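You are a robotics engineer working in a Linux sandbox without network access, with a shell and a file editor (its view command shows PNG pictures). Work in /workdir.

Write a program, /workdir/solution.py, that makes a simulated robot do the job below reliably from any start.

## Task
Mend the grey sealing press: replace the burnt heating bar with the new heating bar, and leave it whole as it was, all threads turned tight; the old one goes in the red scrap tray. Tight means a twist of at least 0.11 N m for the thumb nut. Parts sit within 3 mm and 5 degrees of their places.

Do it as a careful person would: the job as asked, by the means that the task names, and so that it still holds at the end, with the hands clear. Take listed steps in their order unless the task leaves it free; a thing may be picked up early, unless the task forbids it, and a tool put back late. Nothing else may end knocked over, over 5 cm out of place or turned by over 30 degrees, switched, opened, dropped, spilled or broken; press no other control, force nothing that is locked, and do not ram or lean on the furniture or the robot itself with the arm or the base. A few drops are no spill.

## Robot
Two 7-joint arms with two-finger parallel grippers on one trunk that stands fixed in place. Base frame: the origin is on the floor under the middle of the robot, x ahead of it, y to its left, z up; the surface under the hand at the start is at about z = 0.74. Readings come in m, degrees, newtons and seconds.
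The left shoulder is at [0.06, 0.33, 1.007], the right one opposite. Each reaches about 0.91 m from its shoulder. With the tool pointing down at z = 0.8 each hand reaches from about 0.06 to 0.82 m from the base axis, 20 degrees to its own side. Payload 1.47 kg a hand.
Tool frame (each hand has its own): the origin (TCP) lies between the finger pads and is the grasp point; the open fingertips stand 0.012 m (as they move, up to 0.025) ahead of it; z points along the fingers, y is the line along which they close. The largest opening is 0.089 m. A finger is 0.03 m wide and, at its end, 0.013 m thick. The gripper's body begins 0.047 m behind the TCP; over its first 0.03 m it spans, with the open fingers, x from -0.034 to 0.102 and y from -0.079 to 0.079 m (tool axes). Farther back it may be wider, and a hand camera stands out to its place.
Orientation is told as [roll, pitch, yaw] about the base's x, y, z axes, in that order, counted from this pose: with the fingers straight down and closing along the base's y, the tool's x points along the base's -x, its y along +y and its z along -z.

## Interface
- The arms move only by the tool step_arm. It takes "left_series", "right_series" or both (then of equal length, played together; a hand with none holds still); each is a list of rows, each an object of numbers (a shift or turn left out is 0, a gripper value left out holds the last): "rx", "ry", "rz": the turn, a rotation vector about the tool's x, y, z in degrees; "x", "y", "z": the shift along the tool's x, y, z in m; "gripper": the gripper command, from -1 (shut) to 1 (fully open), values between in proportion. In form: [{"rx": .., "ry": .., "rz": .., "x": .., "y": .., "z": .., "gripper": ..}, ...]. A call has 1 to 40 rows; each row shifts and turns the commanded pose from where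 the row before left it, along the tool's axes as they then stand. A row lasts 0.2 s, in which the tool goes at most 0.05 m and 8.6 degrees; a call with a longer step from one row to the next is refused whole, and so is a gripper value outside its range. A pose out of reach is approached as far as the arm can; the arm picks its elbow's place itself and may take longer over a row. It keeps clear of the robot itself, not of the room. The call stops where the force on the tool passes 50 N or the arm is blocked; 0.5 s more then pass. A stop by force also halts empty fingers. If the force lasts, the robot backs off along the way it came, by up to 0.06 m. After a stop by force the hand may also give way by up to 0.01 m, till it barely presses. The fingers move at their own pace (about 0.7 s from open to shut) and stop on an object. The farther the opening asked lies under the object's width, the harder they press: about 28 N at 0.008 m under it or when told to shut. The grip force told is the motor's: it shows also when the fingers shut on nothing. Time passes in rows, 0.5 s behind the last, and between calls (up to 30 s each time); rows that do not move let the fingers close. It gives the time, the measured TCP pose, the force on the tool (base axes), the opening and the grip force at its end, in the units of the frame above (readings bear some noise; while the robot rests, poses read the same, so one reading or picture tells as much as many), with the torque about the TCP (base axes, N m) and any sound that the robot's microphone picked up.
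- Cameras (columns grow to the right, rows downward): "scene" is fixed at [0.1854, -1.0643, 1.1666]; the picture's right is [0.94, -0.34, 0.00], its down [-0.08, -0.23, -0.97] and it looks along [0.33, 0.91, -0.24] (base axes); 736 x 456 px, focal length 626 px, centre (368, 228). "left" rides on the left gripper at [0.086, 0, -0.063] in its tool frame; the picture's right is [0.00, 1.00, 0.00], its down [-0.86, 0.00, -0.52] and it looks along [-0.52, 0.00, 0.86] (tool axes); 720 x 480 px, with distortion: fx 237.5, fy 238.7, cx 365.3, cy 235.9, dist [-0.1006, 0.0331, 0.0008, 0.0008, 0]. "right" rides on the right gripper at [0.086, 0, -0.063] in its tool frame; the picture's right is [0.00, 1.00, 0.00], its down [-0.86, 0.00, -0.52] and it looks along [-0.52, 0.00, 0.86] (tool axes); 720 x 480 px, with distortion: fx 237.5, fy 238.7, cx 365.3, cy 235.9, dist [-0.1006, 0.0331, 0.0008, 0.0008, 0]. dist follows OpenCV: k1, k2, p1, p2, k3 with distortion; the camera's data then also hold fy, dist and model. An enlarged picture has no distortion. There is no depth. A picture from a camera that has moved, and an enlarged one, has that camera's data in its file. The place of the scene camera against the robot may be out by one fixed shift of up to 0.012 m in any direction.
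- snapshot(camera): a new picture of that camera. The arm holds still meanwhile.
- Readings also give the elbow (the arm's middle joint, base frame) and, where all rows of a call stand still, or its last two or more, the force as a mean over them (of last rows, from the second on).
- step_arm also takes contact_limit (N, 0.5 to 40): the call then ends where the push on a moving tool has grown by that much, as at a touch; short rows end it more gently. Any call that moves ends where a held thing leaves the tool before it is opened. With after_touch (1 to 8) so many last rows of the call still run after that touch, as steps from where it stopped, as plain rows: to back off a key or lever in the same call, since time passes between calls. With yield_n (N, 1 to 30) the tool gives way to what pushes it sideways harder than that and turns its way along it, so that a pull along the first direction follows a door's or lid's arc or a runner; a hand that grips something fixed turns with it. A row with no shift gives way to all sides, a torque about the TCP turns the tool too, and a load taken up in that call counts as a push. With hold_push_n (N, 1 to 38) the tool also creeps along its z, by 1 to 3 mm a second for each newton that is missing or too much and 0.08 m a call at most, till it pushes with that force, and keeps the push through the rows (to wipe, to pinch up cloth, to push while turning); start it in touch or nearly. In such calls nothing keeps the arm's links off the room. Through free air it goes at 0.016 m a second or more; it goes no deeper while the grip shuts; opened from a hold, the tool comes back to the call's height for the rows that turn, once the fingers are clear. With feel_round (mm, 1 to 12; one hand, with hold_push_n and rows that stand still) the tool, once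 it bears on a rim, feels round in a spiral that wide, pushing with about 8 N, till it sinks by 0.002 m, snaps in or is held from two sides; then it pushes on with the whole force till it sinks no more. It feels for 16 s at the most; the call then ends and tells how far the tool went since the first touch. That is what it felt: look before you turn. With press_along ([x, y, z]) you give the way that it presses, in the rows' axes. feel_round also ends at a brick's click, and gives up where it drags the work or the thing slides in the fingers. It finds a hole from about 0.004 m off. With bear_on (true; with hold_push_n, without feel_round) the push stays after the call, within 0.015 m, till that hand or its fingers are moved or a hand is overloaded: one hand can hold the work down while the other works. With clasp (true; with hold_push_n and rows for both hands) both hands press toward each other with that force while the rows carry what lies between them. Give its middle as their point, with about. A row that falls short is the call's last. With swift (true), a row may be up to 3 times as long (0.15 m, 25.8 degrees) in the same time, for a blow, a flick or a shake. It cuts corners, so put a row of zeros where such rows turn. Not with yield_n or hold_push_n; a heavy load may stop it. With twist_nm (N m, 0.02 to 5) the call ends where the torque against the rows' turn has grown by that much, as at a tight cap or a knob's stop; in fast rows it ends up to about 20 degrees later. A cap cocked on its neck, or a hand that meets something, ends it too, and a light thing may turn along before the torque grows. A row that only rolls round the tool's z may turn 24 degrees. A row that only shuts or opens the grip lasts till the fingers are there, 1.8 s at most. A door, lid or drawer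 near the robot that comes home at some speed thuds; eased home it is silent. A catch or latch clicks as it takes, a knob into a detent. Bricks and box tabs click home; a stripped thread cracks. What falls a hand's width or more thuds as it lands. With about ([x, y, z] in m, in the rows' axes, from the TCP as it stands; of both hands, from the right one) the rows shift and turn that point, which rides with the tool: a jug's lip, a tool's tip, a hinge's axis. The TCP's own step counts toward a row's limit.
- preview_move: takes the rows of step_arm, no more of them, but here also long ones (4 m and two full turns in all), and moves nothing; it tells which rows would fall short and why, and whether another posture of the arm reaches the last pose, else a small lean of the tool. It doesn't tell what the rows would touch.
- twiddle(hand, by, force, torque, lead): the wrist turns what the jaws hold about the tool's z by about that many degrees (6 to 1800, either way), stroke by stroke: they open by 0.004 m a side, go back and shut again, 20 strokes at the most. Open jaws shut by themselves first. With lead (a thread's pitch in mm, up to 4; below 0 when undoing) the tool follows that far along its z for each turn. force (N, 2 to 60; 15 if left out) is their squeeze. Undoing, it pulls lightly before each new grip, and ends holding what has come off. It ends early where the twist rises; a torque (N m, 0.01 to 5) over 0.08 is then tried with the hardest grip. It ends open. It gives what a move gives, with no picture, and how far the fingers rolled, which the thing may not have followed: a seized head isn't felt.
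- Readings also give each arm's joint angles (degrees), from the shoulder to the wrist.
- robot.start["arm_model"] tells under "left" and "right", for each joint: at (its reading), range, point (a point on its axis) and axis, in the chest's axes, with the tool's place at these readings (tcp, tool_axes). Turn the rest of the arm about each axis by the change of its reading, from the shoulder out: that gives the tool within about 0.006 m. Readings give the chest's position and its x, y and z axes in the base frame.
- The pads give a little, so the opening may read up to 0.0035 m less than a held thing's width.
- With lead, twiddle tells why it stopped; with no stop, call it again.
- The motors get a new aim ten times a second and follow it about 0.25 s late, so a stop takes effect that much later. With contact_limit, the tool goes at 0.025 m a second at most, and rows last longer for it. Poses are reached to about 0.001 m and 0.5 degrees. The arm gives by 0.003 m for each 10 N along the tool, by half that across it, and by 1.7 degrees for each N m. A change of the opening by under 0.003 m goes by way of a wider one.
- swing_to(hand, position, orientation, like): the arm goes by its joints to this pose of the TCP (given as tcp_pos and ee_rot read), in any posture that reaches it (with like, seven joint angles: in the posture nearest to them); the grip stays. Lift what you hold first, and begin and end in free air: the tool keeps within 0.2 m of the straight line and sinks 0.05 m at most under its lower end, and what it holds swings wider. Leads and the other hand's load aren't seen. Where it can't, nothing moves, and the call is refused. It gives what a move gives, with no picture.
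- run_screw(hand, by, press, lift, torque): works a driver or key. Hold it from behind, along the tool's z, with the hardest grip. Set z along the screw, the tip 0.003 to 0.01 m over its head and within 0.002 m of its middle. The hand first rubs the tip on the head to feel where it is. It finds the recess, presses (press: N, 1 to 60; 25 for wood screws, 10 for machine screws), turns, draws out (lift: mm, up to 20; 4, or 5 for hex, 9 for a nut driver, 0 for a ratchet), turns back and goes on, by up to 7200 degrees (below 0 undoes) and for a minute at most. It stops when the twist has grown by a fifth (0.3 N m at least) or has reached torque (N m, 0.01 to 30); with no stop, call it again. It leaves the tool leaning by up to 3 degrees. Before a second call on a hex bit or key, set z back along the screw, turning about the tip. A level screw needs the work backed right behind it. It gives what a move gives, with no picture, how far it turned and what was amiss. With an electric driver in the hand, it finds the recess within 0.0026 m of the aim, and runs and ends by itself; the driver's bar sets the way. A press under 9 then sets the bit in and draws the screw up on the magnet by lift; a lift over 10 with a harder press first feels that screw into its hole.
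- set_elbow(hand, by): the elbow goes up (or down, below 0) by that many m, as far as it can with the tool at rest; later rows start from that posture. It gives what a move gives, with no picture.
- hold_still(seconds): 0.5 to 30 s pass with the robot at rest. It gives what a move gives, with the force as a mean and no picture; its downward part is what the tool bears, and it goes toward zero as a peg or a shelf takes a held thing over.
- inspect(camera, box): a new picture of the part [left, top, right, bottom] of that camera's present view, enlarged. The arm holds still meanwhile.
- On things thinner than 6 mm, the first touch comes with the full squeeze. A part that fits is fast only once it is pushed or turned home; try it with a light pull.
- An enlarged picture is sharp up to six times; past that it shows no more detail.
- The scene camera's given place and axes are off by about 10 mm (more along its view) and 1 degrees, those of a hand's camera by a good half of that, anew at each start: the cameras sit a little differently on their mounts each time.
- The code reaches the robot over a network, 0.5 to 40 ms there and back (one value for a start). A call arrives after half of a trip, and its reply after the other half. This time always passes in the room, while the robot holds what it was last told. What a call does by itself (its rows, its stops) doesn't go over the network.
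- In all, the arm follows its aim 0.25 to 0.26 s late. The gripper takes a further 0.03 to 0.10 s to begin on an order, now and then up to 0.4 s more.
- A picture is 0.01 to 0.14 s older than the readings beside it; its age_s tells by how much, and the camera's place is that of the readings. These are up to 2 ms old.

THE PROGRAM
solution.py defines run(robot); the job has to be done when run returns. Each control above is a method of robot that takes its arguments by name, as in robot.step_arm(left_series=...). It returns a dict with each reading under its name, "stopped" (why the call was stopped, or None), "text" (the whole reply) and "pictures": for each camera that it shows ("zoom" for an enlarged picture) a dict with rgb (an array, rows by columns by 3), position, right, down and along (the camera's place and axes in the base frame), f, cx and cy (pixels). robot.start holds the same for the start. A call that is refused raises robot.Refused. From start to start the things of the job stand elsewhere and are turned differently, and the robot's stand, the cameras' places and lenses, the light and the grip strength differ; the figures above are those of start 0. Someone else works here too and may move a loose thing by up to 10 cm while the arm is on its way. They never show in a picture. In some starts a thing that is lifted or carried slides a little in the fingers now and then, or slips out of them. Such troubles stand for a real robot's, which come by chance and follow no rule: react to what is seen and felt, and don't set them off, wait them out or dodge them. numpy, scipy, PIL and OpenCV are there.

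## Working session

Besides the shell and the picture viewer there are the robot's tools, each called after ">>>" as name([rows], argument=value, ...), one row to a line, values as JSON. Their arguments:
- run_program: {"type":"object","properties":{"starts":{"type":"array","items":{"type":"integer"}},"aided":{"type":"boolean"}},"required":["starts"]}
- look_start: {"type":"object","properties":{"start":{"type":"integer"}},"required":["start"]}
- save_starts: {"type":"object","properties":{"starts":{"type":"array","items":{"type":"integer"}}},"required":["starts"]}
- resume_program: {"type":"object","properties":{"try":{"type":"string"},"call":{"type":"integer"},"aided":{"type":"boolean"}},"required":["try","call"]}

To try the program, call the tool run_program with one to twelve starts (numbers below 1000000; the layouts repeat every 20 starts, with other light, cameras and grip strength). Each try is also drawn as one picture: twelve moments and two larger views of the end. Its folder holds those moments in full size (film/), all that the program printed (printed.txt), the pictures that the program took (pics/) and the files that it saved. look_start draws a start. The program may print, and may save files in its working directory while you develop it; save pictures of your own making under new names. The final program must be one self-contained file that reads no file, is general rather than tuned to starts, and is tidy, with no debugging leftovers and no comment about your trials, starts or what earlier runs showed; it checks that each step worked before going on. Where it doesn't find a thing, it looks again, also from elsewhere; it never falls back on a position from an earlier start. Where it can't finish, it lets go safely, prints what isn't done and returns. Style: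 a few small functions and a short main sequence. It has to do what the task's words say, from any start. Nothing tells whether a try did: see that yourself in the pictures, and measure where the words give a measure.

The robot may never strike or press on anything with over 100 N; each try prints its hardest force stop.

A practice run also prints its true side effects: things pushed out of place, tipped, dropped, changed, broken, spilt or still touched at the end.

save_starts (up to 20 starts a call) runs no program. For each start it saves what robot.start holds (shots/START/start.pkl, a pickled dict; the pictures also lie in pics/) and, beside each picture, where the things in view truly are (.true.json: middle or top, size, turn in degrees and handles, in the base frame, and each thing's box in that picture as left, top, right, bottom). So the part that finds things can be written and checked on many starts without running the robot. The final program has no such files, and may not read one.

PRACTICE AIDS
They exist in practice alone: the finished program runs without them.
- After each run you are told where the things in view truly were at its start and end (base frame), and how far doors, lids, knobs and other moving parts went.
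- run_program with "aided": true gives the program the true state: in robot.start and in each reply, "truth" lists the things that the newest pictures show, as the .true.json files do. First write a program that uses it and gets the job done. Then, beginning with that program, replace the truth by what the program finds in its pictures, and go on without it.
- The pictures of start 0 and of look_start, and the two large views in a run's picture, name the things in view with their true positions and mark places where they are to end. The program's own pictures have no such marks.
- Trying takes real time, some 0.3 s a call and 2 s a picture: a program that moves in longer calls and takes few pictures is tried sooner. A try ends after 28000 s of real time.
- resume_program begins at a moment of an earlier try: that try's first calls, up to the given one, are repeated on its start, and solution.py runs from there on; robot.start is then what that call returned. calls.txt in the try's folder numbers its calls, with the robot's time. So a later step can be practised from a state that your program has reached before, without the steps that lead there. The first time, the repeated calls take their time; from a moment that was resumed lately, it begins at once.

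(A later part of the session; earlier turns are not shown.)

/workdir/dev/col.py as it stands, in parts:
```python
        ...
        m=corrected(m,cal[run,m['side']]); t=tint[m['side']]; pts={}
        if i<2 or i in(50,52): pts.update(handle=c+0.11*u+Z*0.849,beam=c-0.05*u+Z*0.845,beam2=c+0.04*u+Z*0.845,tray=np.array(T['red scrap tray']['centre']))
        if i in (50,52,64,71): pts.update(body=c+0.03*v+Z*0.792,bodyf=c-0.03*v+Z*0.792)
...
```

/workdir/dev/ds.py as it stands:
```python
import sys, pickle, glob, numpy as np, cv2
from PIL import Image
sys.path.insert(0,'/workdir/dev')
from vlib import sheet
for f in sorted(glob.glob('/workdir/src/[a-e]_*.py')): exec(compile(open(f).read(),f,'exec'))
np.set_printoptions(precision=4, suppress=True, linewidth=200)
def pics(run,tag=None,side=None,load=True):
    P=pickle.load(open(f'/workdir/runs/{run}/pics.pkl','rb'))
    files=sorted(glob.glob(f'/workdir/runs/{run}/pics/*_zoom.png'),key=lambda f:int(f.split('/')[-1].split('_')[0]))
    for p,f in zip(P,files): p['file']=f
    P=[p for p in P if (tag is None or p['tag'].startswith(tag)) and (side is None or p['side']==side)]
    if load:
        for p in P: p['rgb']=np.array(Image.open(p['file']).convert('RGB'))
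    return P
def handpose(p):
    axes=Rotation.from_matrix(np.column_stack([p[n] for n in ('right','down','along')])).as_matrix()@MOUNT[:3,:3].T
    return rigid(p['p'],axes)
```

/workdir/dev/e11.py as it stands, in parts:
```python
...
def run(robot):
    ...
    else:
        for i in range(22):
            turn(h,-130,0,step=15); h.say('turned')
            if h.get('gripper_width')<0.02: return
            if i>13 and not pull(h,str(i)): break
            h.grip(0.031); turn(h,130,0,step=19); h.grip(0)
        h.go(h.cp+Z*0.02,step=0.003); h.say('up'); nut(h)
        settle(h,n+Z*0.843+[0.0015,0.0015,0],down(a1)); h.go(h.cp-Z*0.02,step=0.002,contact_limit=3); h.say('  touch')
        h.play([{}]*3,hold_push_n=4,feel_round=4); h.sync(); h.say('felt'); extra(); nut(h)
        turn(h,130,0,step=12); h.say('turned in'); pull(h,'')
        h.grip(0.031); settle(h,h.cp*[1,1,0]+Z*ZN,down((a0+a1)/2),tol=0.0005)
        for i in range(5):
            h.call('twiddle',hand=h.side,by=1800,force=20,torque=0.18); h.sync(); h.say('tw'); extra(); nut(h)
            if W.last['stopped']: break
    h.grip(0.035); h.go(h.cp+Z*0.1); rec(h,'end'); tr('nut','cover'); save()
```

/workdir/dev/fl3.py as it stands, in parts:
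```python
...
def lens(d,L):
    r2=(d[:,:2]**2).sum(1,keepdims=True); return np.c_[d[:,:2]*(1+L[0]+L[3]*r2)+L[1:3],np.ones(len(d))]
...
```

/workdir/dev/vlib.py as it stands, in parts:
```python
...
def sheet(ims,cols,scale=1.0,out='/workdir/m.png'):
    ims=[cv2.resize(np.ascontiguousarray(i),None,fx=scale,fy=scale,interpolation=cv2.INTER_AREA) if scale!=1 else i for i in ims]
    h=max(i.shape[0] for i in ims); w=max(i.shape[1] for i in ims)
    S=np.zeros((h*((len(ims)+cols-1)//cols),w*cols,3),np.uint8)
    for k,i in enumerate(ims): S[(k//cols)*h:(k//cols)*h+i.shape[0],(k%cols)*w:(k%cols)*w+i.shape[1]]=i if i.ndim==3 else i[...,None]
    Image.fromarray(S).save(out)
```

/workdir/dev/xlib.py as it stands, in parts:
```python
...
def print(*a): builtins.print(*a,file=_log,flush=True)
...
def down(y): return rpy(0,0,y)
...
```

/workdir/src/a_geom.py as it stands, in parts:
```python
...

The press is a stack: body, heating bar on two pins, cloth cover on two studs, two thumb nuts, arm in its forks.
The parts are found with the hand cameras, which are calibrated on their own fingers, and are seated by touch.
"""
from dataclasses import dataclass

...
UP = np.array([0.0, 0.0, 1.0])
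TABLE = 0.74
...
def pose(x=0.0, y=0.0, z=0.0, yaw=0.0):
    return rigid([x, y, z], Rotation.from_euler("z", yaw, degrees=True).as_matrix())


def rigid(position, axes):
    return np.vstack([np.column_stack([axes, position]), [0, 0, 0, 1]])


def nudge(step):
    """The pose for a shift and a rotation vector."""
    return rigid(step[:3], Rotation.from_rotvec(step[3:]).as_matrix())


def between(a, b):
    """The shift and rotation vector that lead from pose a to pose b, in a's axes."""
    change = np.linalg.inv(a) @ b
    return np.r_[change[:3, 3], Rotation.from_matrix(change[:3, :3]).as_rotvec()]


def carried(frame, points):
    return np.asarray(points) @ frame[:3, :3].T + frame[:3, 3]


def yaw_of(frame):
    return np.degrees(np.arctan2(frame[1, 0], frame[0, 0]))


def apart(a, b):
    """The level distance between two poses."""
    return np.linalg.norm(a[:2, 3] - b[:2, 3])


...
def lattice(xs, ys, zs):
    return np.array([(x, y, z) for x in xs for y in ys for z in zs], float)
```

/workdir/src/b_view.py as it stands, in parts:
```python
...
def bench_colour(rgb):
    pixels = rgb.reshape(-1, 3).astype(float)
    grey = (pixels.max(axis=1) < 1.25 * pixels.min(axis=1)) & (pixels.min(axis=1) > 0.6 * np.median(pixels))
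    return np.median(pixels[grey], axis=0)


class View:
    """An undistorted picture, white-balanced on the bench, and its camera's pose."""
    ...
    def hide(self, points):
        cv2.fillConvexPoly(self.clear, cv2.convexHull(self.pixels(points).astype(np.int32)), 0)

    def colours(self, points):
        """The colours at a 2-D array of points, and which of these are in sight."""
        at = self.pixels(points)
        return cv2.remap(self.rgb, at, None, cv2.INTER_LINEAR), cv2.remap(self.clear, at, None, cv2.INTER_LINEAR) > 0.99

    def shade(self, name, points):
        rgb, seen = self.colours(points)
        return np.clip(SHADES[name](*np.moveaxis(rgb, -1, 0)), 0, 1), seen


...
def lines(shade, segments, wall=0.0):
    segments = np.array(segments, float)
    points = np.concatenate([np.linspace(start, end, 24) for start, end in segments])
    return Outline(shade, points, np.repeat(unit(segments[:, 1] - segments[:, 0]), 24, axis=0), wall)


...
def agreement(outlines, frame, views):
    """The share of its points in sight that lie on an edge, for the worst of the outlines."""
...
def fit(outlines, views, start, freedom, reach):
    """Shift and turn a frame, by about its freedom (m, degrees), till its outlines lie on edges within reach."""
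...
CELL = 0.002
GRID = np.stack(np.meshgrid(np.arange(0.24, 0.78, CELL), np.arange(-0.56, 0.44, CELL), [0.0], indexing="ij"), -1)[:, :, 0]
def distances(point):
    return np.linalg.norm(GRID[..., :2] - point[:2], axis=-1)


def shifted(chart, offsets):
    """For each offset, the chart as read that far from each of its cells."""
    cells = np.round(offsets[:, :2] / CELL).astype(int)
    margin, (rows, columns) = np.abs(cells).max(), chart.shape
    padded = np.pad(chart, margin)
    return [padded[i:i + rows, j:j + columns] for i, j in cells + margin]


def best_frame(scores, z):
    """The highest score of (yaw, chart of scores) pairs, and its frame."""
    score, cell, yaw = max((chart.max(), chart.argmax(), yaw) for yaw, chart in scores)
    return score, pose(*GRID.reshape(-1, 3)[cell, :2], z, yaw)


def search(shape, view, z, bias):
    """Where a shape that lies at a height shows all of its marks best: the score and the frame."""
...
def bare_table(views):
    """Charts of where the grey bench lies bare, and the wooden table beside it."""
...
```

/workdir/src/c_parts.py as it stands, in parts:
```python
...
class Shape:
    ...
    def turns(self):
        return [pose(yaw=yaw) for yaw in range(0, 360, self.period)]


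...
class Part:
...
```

```bash
cd /workdir/src && cat > d_hand.py <<'EOF'


# ---------------------------------------------------------------- the hands

class Trouble(Exception):
    """A step did not work."""


OPEN = 0.089
REACH = 0.705  # from the shoulder, level, at the height of travel
TRAVEL = 0.90  # the TCP's height at which the fingers clear everything on the bench
TOOL_AXES = np.array([-1, 1, -1, -1, 1, -1])  # a hand's frame here has z up and x the way its camera looks
MOUNT = rigid([-0.086, 0, 0.063], Rotation.from_matrix([[0, 0.8559, 0.5172], [1, 0, 0], [0, 0.5172, -0.8559]]).as_matrix())
WIDE_BOX, FINGER_BOXES = (120, 0, 600, 320), ((20, 260, 350, 480), (380, 260, 710, 480))
FINGER_EDGES = np.array([  # the silhouette of one open finger, as its camera sees it
    [(-16.41, 51.11, 2.45), (-15.96, 51.36, -9.05)], [(-8.83, 57.82, 26.06), (-8.15, 58.2, 8.06)],
    [(-15.63, 51.18, -10.12), (-15.57, 46.99, -10.18)], [(-10.99, 44.56, -10.9), (10.99, 44.32, -10.43)],
    [(13.86, 44.34, -6.0), (13.85, 44.33, 22.0)], [(-8.9, 70.98, 41.74), (-9.04, 64.12, 35.11)]]) / 1000
FINGERS = [lines("black", FINGER_EDGES), lines("black", FINGER_EDGES[:, ::-1] * [1, -1, 1])]


class Hand:
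    def __init__(self, robot, side):
        self.robot, self.side, self.sign = robot, side, 1 if side == "left" else -1
        self.shoulder = np.array([0.06, 0.33 * self.sign])
        self.lens = robot.start["pictures"][side]
        self.mount, self.tint = MOUNT, None
        self.part, self.held = None, None  # what it holds, and that part's frame in the hand's
        self.read(robot.start)
        self.aim = self.pose

    def read(self, reply):
        position, angles, self.force, self.width = (
            np.array(reply[f"{self.side}_{name}"]) for name in ("tcp_pos", "ee_rot", "contact_force", "gripper_width"))
        self.pose = rigid(position, Rotation.from_euler("xyz", angles, degrees=True).as_matrix())

    def play(self, steps, **options):
        """Play steps (shift and rotation vector each); returns why they were stopped, if they were."""
        rows = [dict(zip(("x", "y", "z", "rx", "ry", "rz"), (np.r_[s[:3], np.degrees(s[3:])] * TOOL_AXES).tolist()))
                for s in steps]
        reply = self.robot.step_arm(**{f"{self.side}_series": rows}, **options)
        self.read(reply)
        for step in steps:
            self.aim = self.aim @ nudge(step)
        if reply["stopped"] or "hold_push_n" in options:
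            self.aim = self.pose
        if self.part and not self.grips(self.part):
            lost, self.part = self.part, None
            raise Trouble(f"the {lost.name} slipped out of the {self.side} hand")
        return reply["stopped"]

    def grip(self, width):
        self.read(self.robot.step_arm(**{f"{self.side}_series": [{"gripper": 2 * width / OPEN - 1}]}))

    def grips(self, part):
        return abs(self.width - part.shape.width) < 0.004

    def rest(self):
        self.read(self.robot.hold_still(seconds=0.5))

    def slide(self, target, pace=0.04, turn=8.0, **options):
        """Go straight to a pose, by pace (m) and turn (degrees) a row; returns why it was stopped, if it was."""
        way = between(self.aim, target)
        count = int(max(np.linalg.norm(way[:3]) / pace, np.degrees(np.linalg.norm(way[3:])) / turn)) + 1
        path = [self.aim @ nudge(way * i / count) for i in range(count + 1)]
        steps = [between(a, b) for a, b in zip(path, path[1:])]
        for first in range(0, count, 40):
            if stopped := self.play(steps[first:first + 40], **options):
                return stopped
        return None

    def go(self, target, pace=0.04, **options):
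        stopped = self.slide(target, pace, **options)
        if stopped or np.linalg.norm(between(self.pose, target)[:3]) > 0.008:
            self.aim = self.pose
            raise Trouble(f"the {self.side} hand fell short: {stopped or 'out of reach'}")
        self.aim = self.aim @ nudge(0.2 * between(self.aim, self.pose))

    def settle(self, target, within=0.0005):
        """Go to a pose nearby, and take out what the joints' friction leaves."""
        for _ in range(6):
            self.go(target, 0.01)
            miss = between(self.pose, target)
            if max(np.abs(miss[:3]).max(), 0.1 * abs(miss[5])) < within:
                break
            self.aim = self.aim @ nudge(0.5 * between(self.aim, self.pose))

    def wind(self, frame):
        """A yaw, counted the way in which this wrist can turn far."""
        return (self.sign * yaw_of(frame) + 30) % 360 - 30

    def reach(self, frame):
        return np.linalg.norm(frame[:2, 3] - self.shoulder)

    def strain(self, frame):
        return self.reach(frame) + abs(self.wind(frame) - 80) / 4000

    def rise(self):
        if self.aim[2, 3] < TRAVEL - 0.005:
            self.go(pose(z=TRAVEL - self.aim[2, 3]) @ self.aim, 0.02)

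    def travel(self, target):
        """Rise, cross over to above a pose, and make wide turns well short of what stands behind the press."""
        self.rise()
        target = pose(z=max(0, TRAVEL - target[2, 3])) @ target
        turn_from, turn_to = (np.array([min(end[0, 3], 0.5), *end[1:3, 3], self.wind(end)]) for end in (self.aim, target))
        turn = abs(turn_to[3] - turn_from[3])
        stations = np.linspace(turn_from, turn_to, 2 + int(turn / 150)) if turn > 30 else []
        for station in [pose(x, y, z, self.sign * wind) for x, y, z, wind in stations] + [target]:
            if np.linalg.norm(between(self.aim, station)) > 0.005:
                self.go(station)

    def withdraw(self):
        self.travel(pose(0.36, 0.45 * self.sign, 1.06, 60 * self.sign))

    def picture(self, box):
        picture = self.robot.inspect(camera=self.side, box=[int(side) for side in box])["pictures"]["zoom"]
        axes = Rotation.from_matrix(np.column_stack([picture[name] for name in ("right", "down", "along")]))
        self.pose = rigid(self.pose[:3, 3], axes.as_matrix() @ MOUNT[:3, :3].T)
        return picture

    def calibrate(self, station):
        """Find how the camera sits on the hand from its open fingers, seen against two backgrounds."""
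        pictures = [self.picture(box) for box in FINGER_BOXES]
        self.travel(station)
        self.rest()
        self.tint = bench_colour(self.picture(WIDE_BOX)["rgb"])
        views = [View(picture, MOUNT, self.tint) for picture in pictures + [self.picture(box) for box in FINGER_BOXES]]
        fingers = pose()
        for reach in (0.012, 0.002):
            fingers = fit(FINGERS, views, fingers, [0.01] * 3 + [2] * 3, reach)
        if agreement(FINGERS, fingers, views) < 0.7:
            raise Trouble(f"the {self.side} camera does not make out its fingers")
        self.mount = np.linalg.inv(fingers) @ MOUNT

    def view(self, box):
        """An enlarged picture of a box of the camera's view, with what the gripper hides marked."""
        view = View(self.picture(box), self.pose @ self.mount, self.tint)
        pad, tip = self.width / 2, 0.027 - 22 * (self.width / 2) ** 2.36
        blocks = [lattice((-0.034, 0.1), (-0.06, 0.06), (0.047, 0.06))]
        for side in (-1, 1):
            blocks.append(lattice((-0.016, 0.016), (side * pad, side * (pad + 0.011)), (-tip, 0.047)))
            blocks.append(lattice((-0.016, 0.016), (side * (pad + 0.005), side * (pad + 0.03)), (0.037 - tip, 0.047)))
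        for block in blocks:
            view.hide(carried(self.pose, block))
        return view

    def close_views(self, shape, frame):
        """Enlarged views of a part's telling places."""
        self.rest()
        views = []
        for along, radius in shape.sights:
            x, y, depth = carried(np.linalg.inv(self.pose @ self.mount) @ frame, [along, 0, shape.extent[3]])
            spread = (x * x + y * y) / depth ** 2
            scale = self.lens["f"] * (1 + self.lens["dist"][0] * spread + self.lens["dist"][1] * spread ** 2) / depth
            half = np.clip(scale * radius * np.sqrt(1 + spread), 40, 240) * np.array([1.5, 1])
            middle = np.clip([self.lens["cx"] + scale * x, self.lens["cy"] + scale * y], half, [720, 480] - half)
            views.append(self.view([*(middle - half), *(middle + half)]))
        return views
EOF
cat > e_job.py <<'EOF'


# ---------------------------------------------------------------- finding things

STATIONS = ((0.52, 0.2, 1.08), (0.47, 0.12, 1.02), (0.58, 0.26, 1.04))  # of the left hand; the right one mirrors it
LOOSE, FLAT, IN_FINGERS = (0.01, 0.01, 0.003, 1, 1, 5), (0.01, 0.01, 0, 0, 0, 5), (0.004, 0.0005, 0.002, 0.3, 3, 0.5)


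class Bench:
    """The two hands, and what is known of the things before them."""

    def __init__(self, robot):
        self.hands = [Hand(robot, side) for side in ("left", "right")]
        self.press = Part("press", NUTS, (BODY,))
        self.arm = Part("press arm", ARM, (BODY + ARM_SEAT, TABLE))
        self.nuts = [Part("thumb nut", NUT, (TABLE, BODY + NUT_LOOSE)) for _ in range(2)]
        self.cover = Part("cloth cover", COVER, (TABLE, BODY))
        self.new_bar, self.old_bar = (Part(f"{state} heating bar", BAR, (TABLE + 0.008, BODY)) for state in ("new", "burnt"))
        self.tray = Part("scrap tray", TRAY, (TABLE,))
        self.parts = [self.arm, *self.nuts, self.cover, self.new_bar, self.old_bar, self.tray]
        self.views = {}

    def station(self, hand, number):
        x, y, z = STATIONS[number]
        return pose(x, y * hand.sign, z)

    def survey(self, number):
        """Wide views from both hands, kept until they are found to be out of date."""
        if number not in self.views:
            for hand in sorted(self.hands, key=lambda hand: hand.pose[2, 3]):
                hand.travel(self.station(hand, number))
                hand.rest()
            self.views[number] = [hand.view(WIDE_BOX) for hand in self.hands]
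        return self.views[number]

    def make_way(self, hand):
        for other in self.hands:
            if other is not hand:
                other.withdraw()


def sightings(bench, part):
    """Where the wide views show something like a part, the likeliest place first, from one station after another."""
    twins = [other for other in bench.parts if other.shape is part.shape and part in bench.parts and other is not part]
    for number in range(len(STATIONS)):
        barred = [twin.frame for twin in twins if twin.frame is not None]
        for _ in range(2):
            bias = -sum(distances(frame[:, 3]) < 0.015 for frame in barred)
            if part.frame is not None:
                bias = bias - 0.4 * distances(part.frame[:, 3])
            score, frame = max((search(part.shape, view, z, bias) for view in bench.survey(number) for z in part.levels),
                               key=lambda found: found[0])
            if score < 0.15:
                break
            if part.frame is not None:
                frame = min((frame @ turn for turn in part.shape.turns()), key=lambda f: abs(between(part.frame, f)[5]))
            yield frame
            barred.append(frame)
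    raise Trouble(f"the {part.name} is not to be found")


def grasp_for(hands, shape, *frames):
    """The hand that gets at a part most easily at all of these frames, and its pose for the first of them."""
    def grasps(hand, frame):
        return sorted((frame @ turn @ pose(z=shape.grip) for turn in shape.turns()), key=hand.strain)

    hand = min(hands, key=lambda hand: max(hand.strain(grasps(hand, frame)[0]) for frame in frames))
    return hand, grasps(hand, frames[0])[0]


def inspect(bench, hand, part, guess):
    """Look closely where a part is thought to be, from one side and, with an empty hand, from above."""
    grasp = grasp_for([hand], part.shape, guess)[1]
    above = pose(*grasp[:2, 3], max(TRAVEL, guess[2, 3] + 0.115), yaw_of(grasp)) @ pose(-0.03)
    aside = min((above @ pose(y=side * (0.11 if hand.part else 0.06)) for side in (-1, 1)), key=hand.reach)
    bench.make_way(hand)
    views = []
    for viewpoint in [aside] if hand.part else [aside, above]:
        hand.travel(viewpoint)
        views += hand.close_views(part.shape, guess)
    for view in views if hand.part else []:
        view.hide(carried(hand.pose @ hand.held, hand.part.shape.box()))
    frame = fit(part.shape.outlines, views, guess, FLAT if hand.part or part is bench.press else LOOSE, 0.005)
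    return frame if agreement(part.shape.outlines, frame, views) > 0.35 else None


def locate(bench, part, hands, *goals):
    """Find a part where it was last seen, or else anywhere; returns the hand that found it."""
    bench.views.clear()
    for guess in itertools.chain([part.frame], sightings(bench, part)):
        hand = grasp_for(hands, part.shape, guess, *goals)[0]
        if (frame := inspect(bench, hand, part, guess)) is not None:
            if part is not bench.press or misfit(part.shape, frame, part.frame) > part.shape.play:
                part.frame = frame
            return hand


def misfit(shape, frame, goal):
    """How far the ends of a part are from where they should be."""
    ends = lattice(shape.extent[:2], [0], [0])
    return min(np.linalg.norm(carried(frame @ turn, ends) - carried(goal, ends), axis=1).max() for turn in shape.turns())


def plan_parking(bench):
    """Choose places on bare table for the parts that come off; returns their frames."""
    views = bench.survey(0)
    grey, wood = bare_table(views)
    yellow = np.median(np.multiply(*views[0].shade("brass", GRID + UP * TABLE)), axis=0) * (GRID[0, :, 1] > 0)
    allowed = (GRID[..., 1] < GRID[0, yellow.argmax(), 1] - 0.09) & (GRID[..., 0] < 0.63)
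    allowed &= distances(carried(bench.press.frame, [FORK, 0, 0])) > 0.13
    taken = [carried(bench.press.frame, PRESS_EXTENT), carried(bench.tray.frame, TRAY.box()),
             carried(bench.new_bar.frame, BAR.box() * [1, 3.5, 1])]
    places = {}
    for part, start in ((bench.arm, 0), (bench.cover, 0), (bench.nuts[0], -STUD), (bench.nuts[1], STUD)):
        free = (grey | wood if part is bench.arm else grey).astype(np.uint8)
        for outline in taken:
            cv2.fillConvexPoly(free, cv2.convexHull(((outline - GRID[0, 0])[:, 1::-1] / CELL).astype(np.int32)), 0)
        places[part] = parking_place(bench, part, bench.press.frame @ pose(start), free, allowed)
        taken.append(carried(places[part], part.shape.box()))
    return places


def parking_place(bench, part, start, free, allowed):
    """The nearest frame where a part and the fingers round it have room."""
    back, front, half_width, _ = part.shape.extent
    room = cv2.distanceTransform(np.pad(free, 1), cv2.DIST_L2, 5)[1:-1, 1:-1] * CELL - half_width
    spine = lattice(np.linspace(back + half_width, front - half_width, 9), [0], [0])
    hands = [hand for hand in bench.hands if hand.reach(start) < REACH]
    allowed = allowed & np.any([distances(hand.shoulder) < REACH - 0.04 for hand in hands], axis=0)

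    def score(turn):
        spare = np.minimum(np.min(shifted(room, carried(turn @ pose(yaw=yaw_of(start)), spine)), axis=0), room - 0.015)
        return np.where(allowed & (spare > 0), 10 * np.minimum(spare, 0.025) - distances(start[:, 3]), -np.inf)

    value, frame = best_frame(((yaw_of(start) + yaw, score(pose(yaw=yaw)) - abs(yaw) / 2000) for yaw in range(-110, 111, 5)), TABLE)
    if value == -np.inf:
        raise Trouble(f"there is no room to lay the {part.name} down")
    return frame


# ---------------------------------------------------------------- handling things

STROKE, STROKE_RISE = 130, 0.00029  # degrees, and what the thread gives for them
NUT_GRIP = BODY + 0.0395  # the TCP's height at a nut on its stud: the fingertips just clear the cover


def reach_down(hand, grasp, opening):
    hand.travel(grasp)
    hand.grip(opening)
    hand.go(pose(z=0.025) @ grasp, 0.01, contact_limit=10)
    hand.settle(pose(z=0.025) @ grasp)
    if hand.slide(grasp, 0.004, contact_limit=6):
        if hand.pose[2, 3] > grasp[2, 3] + 0.003:
            raise Trouble("the fingers met something on their way down")
        grasp = pose(z=hand.pose[2, 3] + 0.001 - grasp[2, 3]) @ grasp
    hand.settle(grasp)


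def let_go(hand):
    hand.part = None
    if hand.width < OPEN - 0.005:
        hand.grip(min(OPEN, max(hand.width + 0.014, 0.03)))
    hand.rise()
    hand.grip(OPEN)


def stroke_ends(hand, nut):
    """The hand's poses at a nut on its stud, turned fully clockwise and fully anticlockwise."""
    return [pose(*nut.frame[:2, 3], NUT_GRIP, 75 * hand.sign + way * STROKE / 2) for way in (-1, 1)]


def grip_nut(hand, nut, at):
    if hand.width < 0.028:
        hand.grip(0.031)
    hand.go(at, turn=19)
    hand.grip(0)
    if not hand.grips(nut):
        raise Trouble("the fingers missed the thumb nut")


def comes_free(hand):
    """Pull lightly on what is gripped."""
    here, height = hand.aim, hand.pose[2, 3]
    hand.play([np.r_[0.002 * UP, 0, 0, 0]] * 2 + [np.zeros(6)] * 3)
    if hand.force[2] > -2.5 and hand.pose[2, 3] > height + 0.002:
        return True
    hand.settle(here)
    return False


def unscrew(hand, nut):
    """Turn a nut till it is off its thread, and keep hold of it."""
    start, end = stroke_ends(hand, nut)
    reach_down(hand, start, 0.035)
    for count in range(30):
        grip_nut(hand, nut, start)
        hand.go(end, turn=15)
        if nut.frame[2, 3] + (count + 3) * STROKE_RISE > BODY + NUT_LOOSE and comes_free(hand):
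            return
    raise Trouble("the thumb nut does not come off")


def screw_down(bench, nut):
    """Run a nut down its stud, tighten it, and check that it bears the twist and sits low."""
    hand = locate(bench, nut, bench.hands)
    end, start = stroke_ends(hand, nut)
    reach_down(hand, start, 0.035)
    for count in range(30):
        grip_nut(hand, nut, start)
        if hand.slide(end, turn=12, twist_nm=0.12, **({"hold_push_n": 3} if count < 3 else {})):
            break
    for _ in range(4):
        grip_nut(hand, nut, start)
        tight = hand.slide(start @ pose(yaw=-60), turn=2, twist_nm=0.19) and abs(np.degrees(between(start, hand.pose)[5])) < 20
        if tight:
            break
    let_go(hand)
    locate(bench, nut, [hand])
    if not tight or nut.frame[2, 3] > BODY + NUT_TIGHT + 0.002:
        raise Trouble("the thumb nut is not tight")


def pick(bench, part, goal):
    """Find a part, take it with a hand that also reaches the goal, and lift it; returns that hand."""
    hand = locate(bench, part, bench.hands, goal)
    grasp = grasp_for([hand], part.shape, part.frame)[1]
    if part.shape is NUT and min(apart(part.frame, bench.press.frame @ pose(x)) for x in (-STUD, STUD)) < 0.005:
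        unscrew(hand, part)
        part.frame = pose(*part.frame[:2, 3], BODY + NUT_LOOSE)
        held = pose(z=-NUT.grip)
    else:
        reach_down(hand, grasp, part.shape.width + 0.02)
        hand.grip(0)
        if not hand.grips(part):
            raise Trouble(f"the fingers missed the {part.name}")
        held = pose(z=-part.shape.grip)
    hand.part, hand.held = part, held
    hand.go(pose(z=0.025) @ hand.aim, 0.003, contact_limit=14)
    hand.rise()
    return hand


def put(hand, goal, seated):
    """Lower the held part to a frame, by sight and then by touch, and let go of it there."""
    shape = hand.part.shape
    goal = grasp_for([hand], shape, goal)[1] @ pose(z=-shape.grip)
    clear = pose(z=0.032 if shape is ARM else 0.02)
    hand.travel(goal @ np.linalg.inv(hand.held))
    hand.go(clear @ goal @ np.linalg.inv(hand.held), 0.01, contact_limit=6)
    views = hand.close_views(shape, hand.pose @ hand.held)
    frame = fit(shape.outlines, views, hand.pose @ hand.held, IN_FINGERS, 0.005)
    if agreement(shape.outlines, frame, views) > 0.2:
        hand.held = np.linalg.inv(hand.pose) @ frame
    target = goal @ np.linalg.inv(hand.held)
    hand.settle(clear @ target)
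    hand.slide(pose(z=-0.006) @ target, 0.002, contact_limit=4)
    if seated and hand.pose[2, 3] > target[2, 3] + 0.002:
        hand.play([np.zeros(6)] * 3, hold_push_n=4, feel_round=4)
    if hand.pose[2, 3] > target[2, 3] + (0.003 if seated else 0.006):
        raise Trouble(f"the {hand.part.name} does not go down into its place")
    hand.part.frame = hand.pose @ hand.held
    let_go(hand)


def move(bench, part, support, place):
    """Bring a part to a place, given in the frame of a support or (without one) in the base frame, and check it."""
    def goal():
        return support.frame @ place if support else place

    hand = next((hand for hand in bench.hands if hand.part is part), None) or pick(bench, part, goal())
    if support:
        locate(bench, support, [hand])
    put(hand, goal(), seated=support is bench.press)
    locate(bench, part, [hand])
    if misfit(part.shape, part.frame, goal()) > (0.0025 if support is bench.press else 0.02):
        raise Trouble(f"the {part.name} is not in its place")


# ---------------------------------------------------------------- the job

def persist(step, bench, *arguments):
    """Do a step, starting it afresh where it goes wrong."""
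    for attempts_left in range(4, -1, -1):
        try:
            return step(bench, *arguments)
        except Trouble as trouble:
            if not attempts_left:
                raise
            print(f"{trouble}; trying again")
            for hand in bench.hands:
                hand.rise() if hand.part else let_go(hand)


def look_round(bench):
    """Calibrate the cameras, find the press, the new bar and the tray, and plan where to lay parts down."""
    for hand in bench.hands:
        hand.calibrate(bench.station(hand, 0))
    for part in (bench.arm, bench.new_bar, bench.tray):
        part.frame = next(sightings(bench, part))
    bench.press.frame = pose(*bench.arm.frame[:2, 3], BODY, yaw_of(bench.arm.frame))
    return plan_parking(bench)


def find_press(bench, shape):
    bench.press.shape = shape
    locate(bench, bench.press, bench.hands)


def mend(bench):
    press = bench.press
    parking = persist(look_round, bench)
    persist(move, bench, bench.arm, None, parking[bench.arm])
    persist(find_press, bench, NUTS)
    for nut, x in zip(bench.nuts, (-STUD, STUD)):
        nut.frame = press.frame @ pose(x, 0, NUT_TIGHT)
    for nut in bench.nuts:
        persist(move, bench, nut, None, parking[nut])
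    bench.cover.frame = bench.old_bar.frame = press.frame
    persist(move, bench, bench.cover, None, parking[bench.cover])
    persist(move, bench, bench.old_bar, bench.tray, pose(z=0.004))
    press.shape = PINS
    persist(move, bench, bench.new_bar, press, pose())
    press.shape = BAR
    persist(move, bench, bench.cover, press, pose())
    press.shape = COVER
    for nut, x in zip(bench.nuts, (-STUD, STUD)):
        persist(move, bench, nut, press, pose(x, 0, NUT_LOOSE))
        persist(screw_down, bench, nut)
    press.shape = NUTS
    persist(move, bench, bench.arm, press, pose(z=ARM_SEAT))


def run(robot):
    bench = Bench(robot)
    try:
        mend(bench)
        print("The press is mended.")
    except (Trouble, robot.Refused) as trouble:
        print(f"The press is not mended: {trouble}")
    for hand in bench.hands:
        hand.withdraw()
EOF
sed -i 's/^from dataclasses import dataclass/import itertools\nfrom dataclasses import dataclass/' a_geom.py
cd ../dev && cat > t1.py <<'EOF'
from ds import *
import time,sys
C=pickle.load(open('c4.pkl','rb'))
def sv(s,side,tag='survey'):
    p=pics(f'015_start{s}',tag,side)[0]; return View(p,handpose(p)@C[s,side][0],C[s,side][1]),p['truth']
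class H: 
    def __init__(s,sign): s.sign=sign; s.shoulder=np.array([0.06,0.33*sign])
    reach=Hand.reach
ims=[]
for s in range(12):
    (a,ta),(b,tb)=sv(s,'left'),sv(s,'right'); T={t['name']:t for t in ta+tb}
    B=Bench.__new__(Bench); Hand0=Hand; globals()['Hand']=lambda r,side:H(1 if side=='left' else -1); B.__init__(None); globals()['Hand']=Hand0
    B.views[0]=[a,b]; out=[]; t0=time.time()
    for part,n,dy in ((B.arm,'cloth cover',180),(B.new_bar,'new heating bar',0),(B.tray,'red scrap tray',0)):
        R=sorted([(search(part.shape,v,z,0)+(i,)) for i,v in enumerate((a,b)) for z in part.levels],key=lambda r:-r[0]); part.frame=R[0][1]
        t=T[n]; err=lambda f:np.linalg.norm(f[:2,3]-t['centre'][:2])*1000
        out.append(' '.join('%.2f:%d'%(r[0],err(r[1])) for r in R)+' dyaw %d z %.3f'%((yaw_of(part.frame)-t['yaw']-dy+part.shape.period/2)%part.shape.period-part.shape.period/2,part.frame[2,3]))
    B.press.frame=pose(*B.arm.frame[:2,3],BODY,yaw_of(B.arm.frame)); t1=time.time()
    try: P=plan_parking(B)
    except Trouble as e: print(e); P={}
    print(s,' | '.join(out),'%.1f %.1f'%(t1-t0,time.time()-t1))
    G=GRID+UP*TABLE; im=np.where((GRID[...,1]>0)[...,None],a.colours(G)[0],b.colours(G)[0]); g,w=bare_table([a,b]); im=im*170; im[g|w]*=[0.8,1.1,0.8]; im=np.clip(im,0,255).astype(np.uint8)
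    for part,f in P.items(): cv2.polylines(im,[cv2.convexHull(((carried(f,part.shape.box())-GRID[0,0])[:,1::-1]/CELL).astype(np.int32))],True,(0,0,255),2)
    ims.append(im[::-1,::-1])
sheet(ims,3,1.25)
EOF
python t1.py
```

```text
Traceback (most recent call last):
  File "/workdir/dev/t1.py", line 12, in <module>
    B=Bench.__new__(Bench); Hand0=Hand; globals()['Hand']=lambda r,side:H(1 if side=='left' else -1); B.__init__(None); globals()['Hand']=Hand0
                                                                                                      ~~~~~~~~~~^^^^^^
  File "/workdir/src/e_job.py", line 13, in __init__
    self.hands = [Hand(robot, side) for side in ("left", "right")]
                  ~~~~^^^^^^^^^^^^^
  File "/workdir/src/d_hand.py", line 26, in __init__
    self.lens = robot.start["pictures"][side]
                ^^^^^^^^^^^
AttributeError: 'NoneType' object has no attribute 'start'
```

View /workdir/m.png

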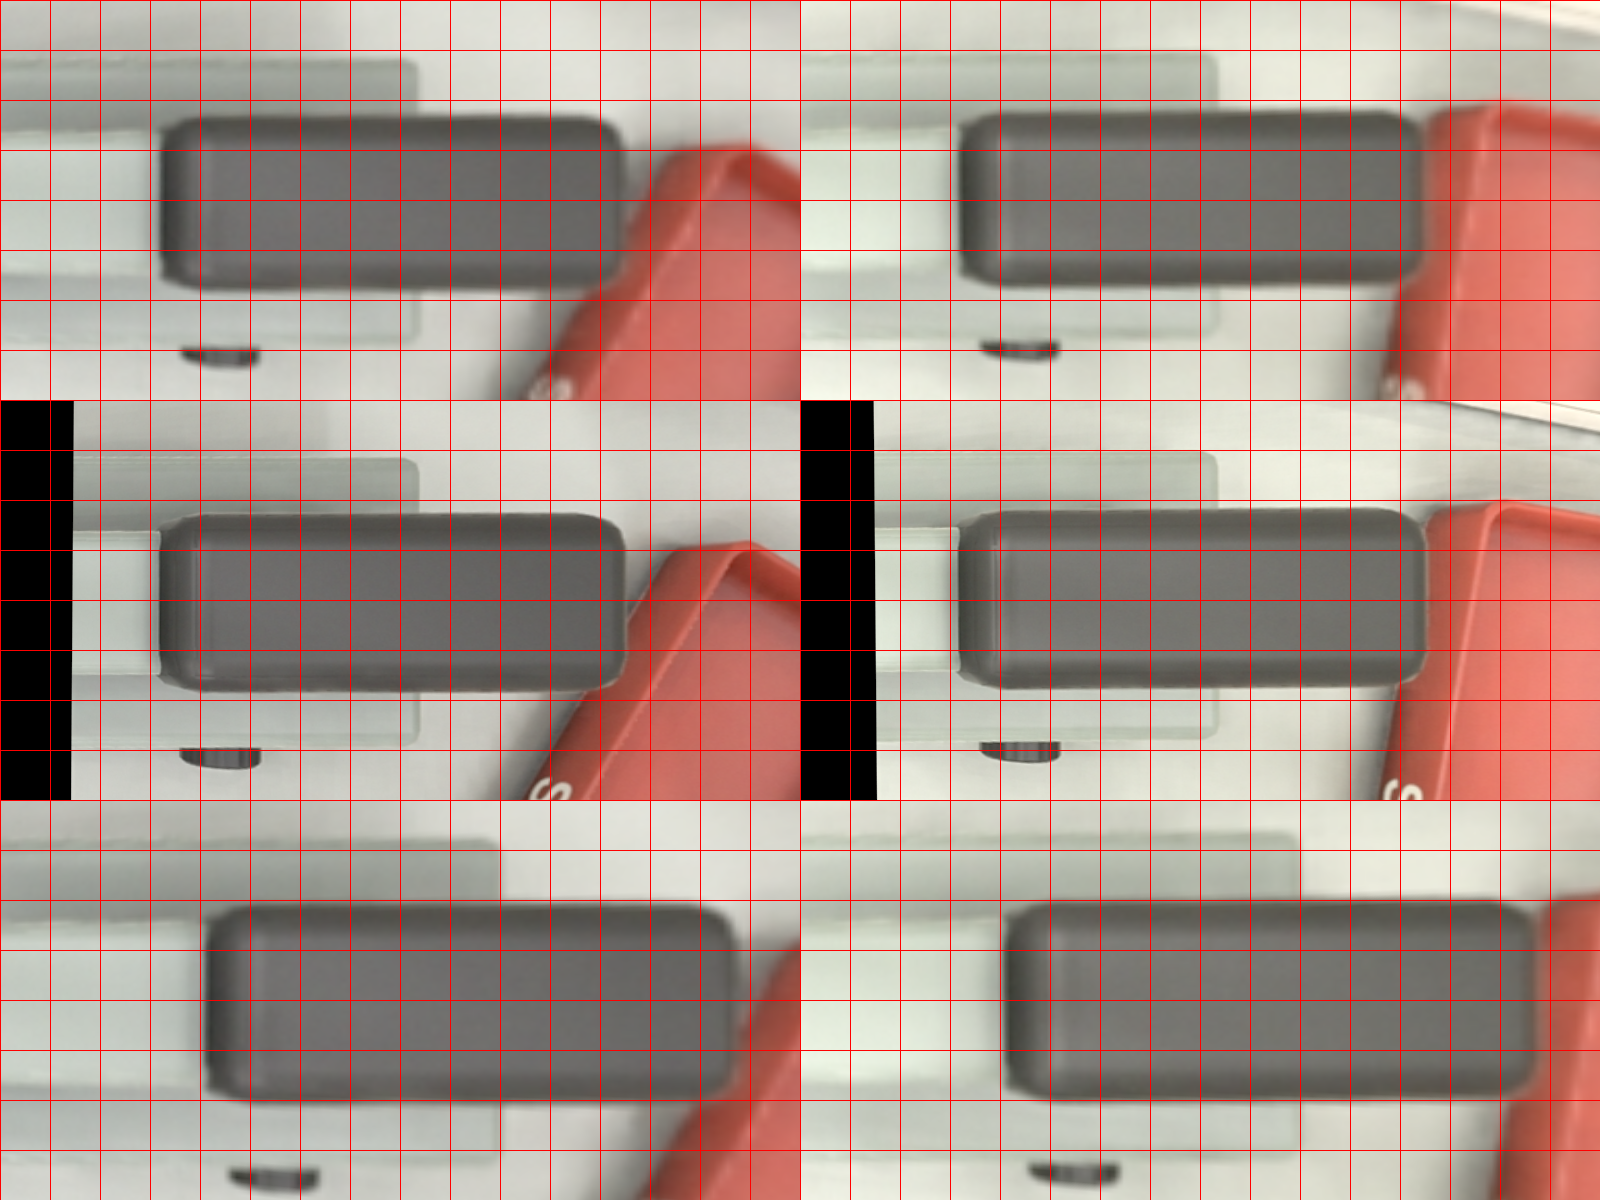

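```bash
cd /workdir/dev && python - <<'EOF'
s=open('t1.py').read()
s=s.replace("""B=Bench.__new__(Bench); Hand0=Hand; globals()['Hand']=lambda r,side:H(1 if side=='left' else -1); B.__init__(None); globals()['Hand']=Hand0""","B=Bench(FAKE)")
s=s.replace("ims=[]\n","import types\nFAKE=types.SimpleNamespace(start=pickle.load(open('../shots/0/start.pkl','rb')))\nims=[]\n")
open('t1.py','w').write(s)
EOF
python t1.py
```

```text
0 0.94:3 0.77:6 0.65:80 0.60:16 dyaw -2 z 0.804 | 0.79:220 0.72:225 0.64:2 0.63:247 dyaw 79 z 0.792 | 0.76:1 0.67:8 dyaw 2 z 0.740 7.6 2.2
1 0.86:8 0.65:60 0.58:6 0.49:58 dyaw 2 z 0.804 | 0.74:219 0.69:225 0.27:130 0.23:597 dyaw -84 z 0.792 | 0.89:2 0.62:2 dyaw 0 z 0.740 7.1 2.4
2 0.77:9 0.68:131 0.49:46 0.48:35 dyaw 0 z 0.804 | 0.76:60 0.71:78 0.23:852 0.22:820 dyaw -68 z 0.792 | 0.90:1 0.88:0 dyaw 0 z 0.740 7.8 2.5
3 0.86:5 0.78:3 0.60:77 0.50:139 dyaw -2 z 0.804 | 0.77:169 0.74:119 0.72:177 0.57:80 dyaw 62 z 0.792 | 0.79:2 0.57:31 dyaw -1 z 0.740 7.2 2.1
4 0.91:4 0.78:4 0.53:84 0.50:547 dyaw -2 z 0.804 | 0.77:95 0.74:104 0.50:189 0.47:213 dyaw 75 z 0.792 | 0.89:2 0.50:12 dyaw 0 z 0.740 7.2 2.2
5 0.83:5 0.74:12 0.63:71 0.49:13 dyaw 0 z 0.804 | 0.75:70 0.69:92 0.24:886 0.24:874 dyaw -69 z 0.792 | 0.87:2 0.84:1 dyaw -1 z 0.740 6.8 2.0
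there is no room to lay the press arm down
6 0.81:6 0.72:10 0.51:53 0.46:60 dyaw 0 z 0.804 | 0.76:138 0.68:154 0.53:207 0.40:178 dyaw 89 z 0.792 | 0.73:2 0.70:2 dyaw 1 z 0.740 7.6 0.6
7 0.84:7 0.73:5 0.64:72 0.46:43 dyaw 1 z 0.804 | 0.74:87 0.71:87 0.24:814 0.23:686 dyaw -59 z 0.792 | 0.84:5 0.64:27 dyaw 0 z 0.740 7.4 2.2
8 0.86:5 0.82:4 0.64:81 0.53:64 dyaw 0 z 0.804 | 0.76:82 0.68:103 0.43:379 0.24:879 dyaw -68 z 0.792 | 0.85:5 0.85:2 dyaw -1 z 0.740 6.3 2.1
there is no room to lay the press arm down
9 0.84:4 0.83:5 0.66:93 0.50:60 dyaw 0 z 0.804 | 0.77:101 0.72:117 0.30:118 0.28:766 dyaw 79 z 0.792 | 0.88:2 0.86:3 dyaw 1 z 0.740 6.9 0.5
10 0.79:62 0.72:21 0.70:5 0.46:4 dyaw -2 z 0.740 | 0.78:97 0.74:100 0.22:815 0.21:693 dyaw -77 z 0.792 | 0.81:2 0.64:30 dyaw 1 z 0.740 6.1 2.3
11 0.78:5 0.69:68 0.61:11 0.44:56 dyaw -4 z 0.804 | 0.77:82 0.73:88 0.58:152 0.32:168 dyaw 69 z 0.792 | 0.86:3 0.64:23 dyaw 0 z 0.740 7.6 2.0
```

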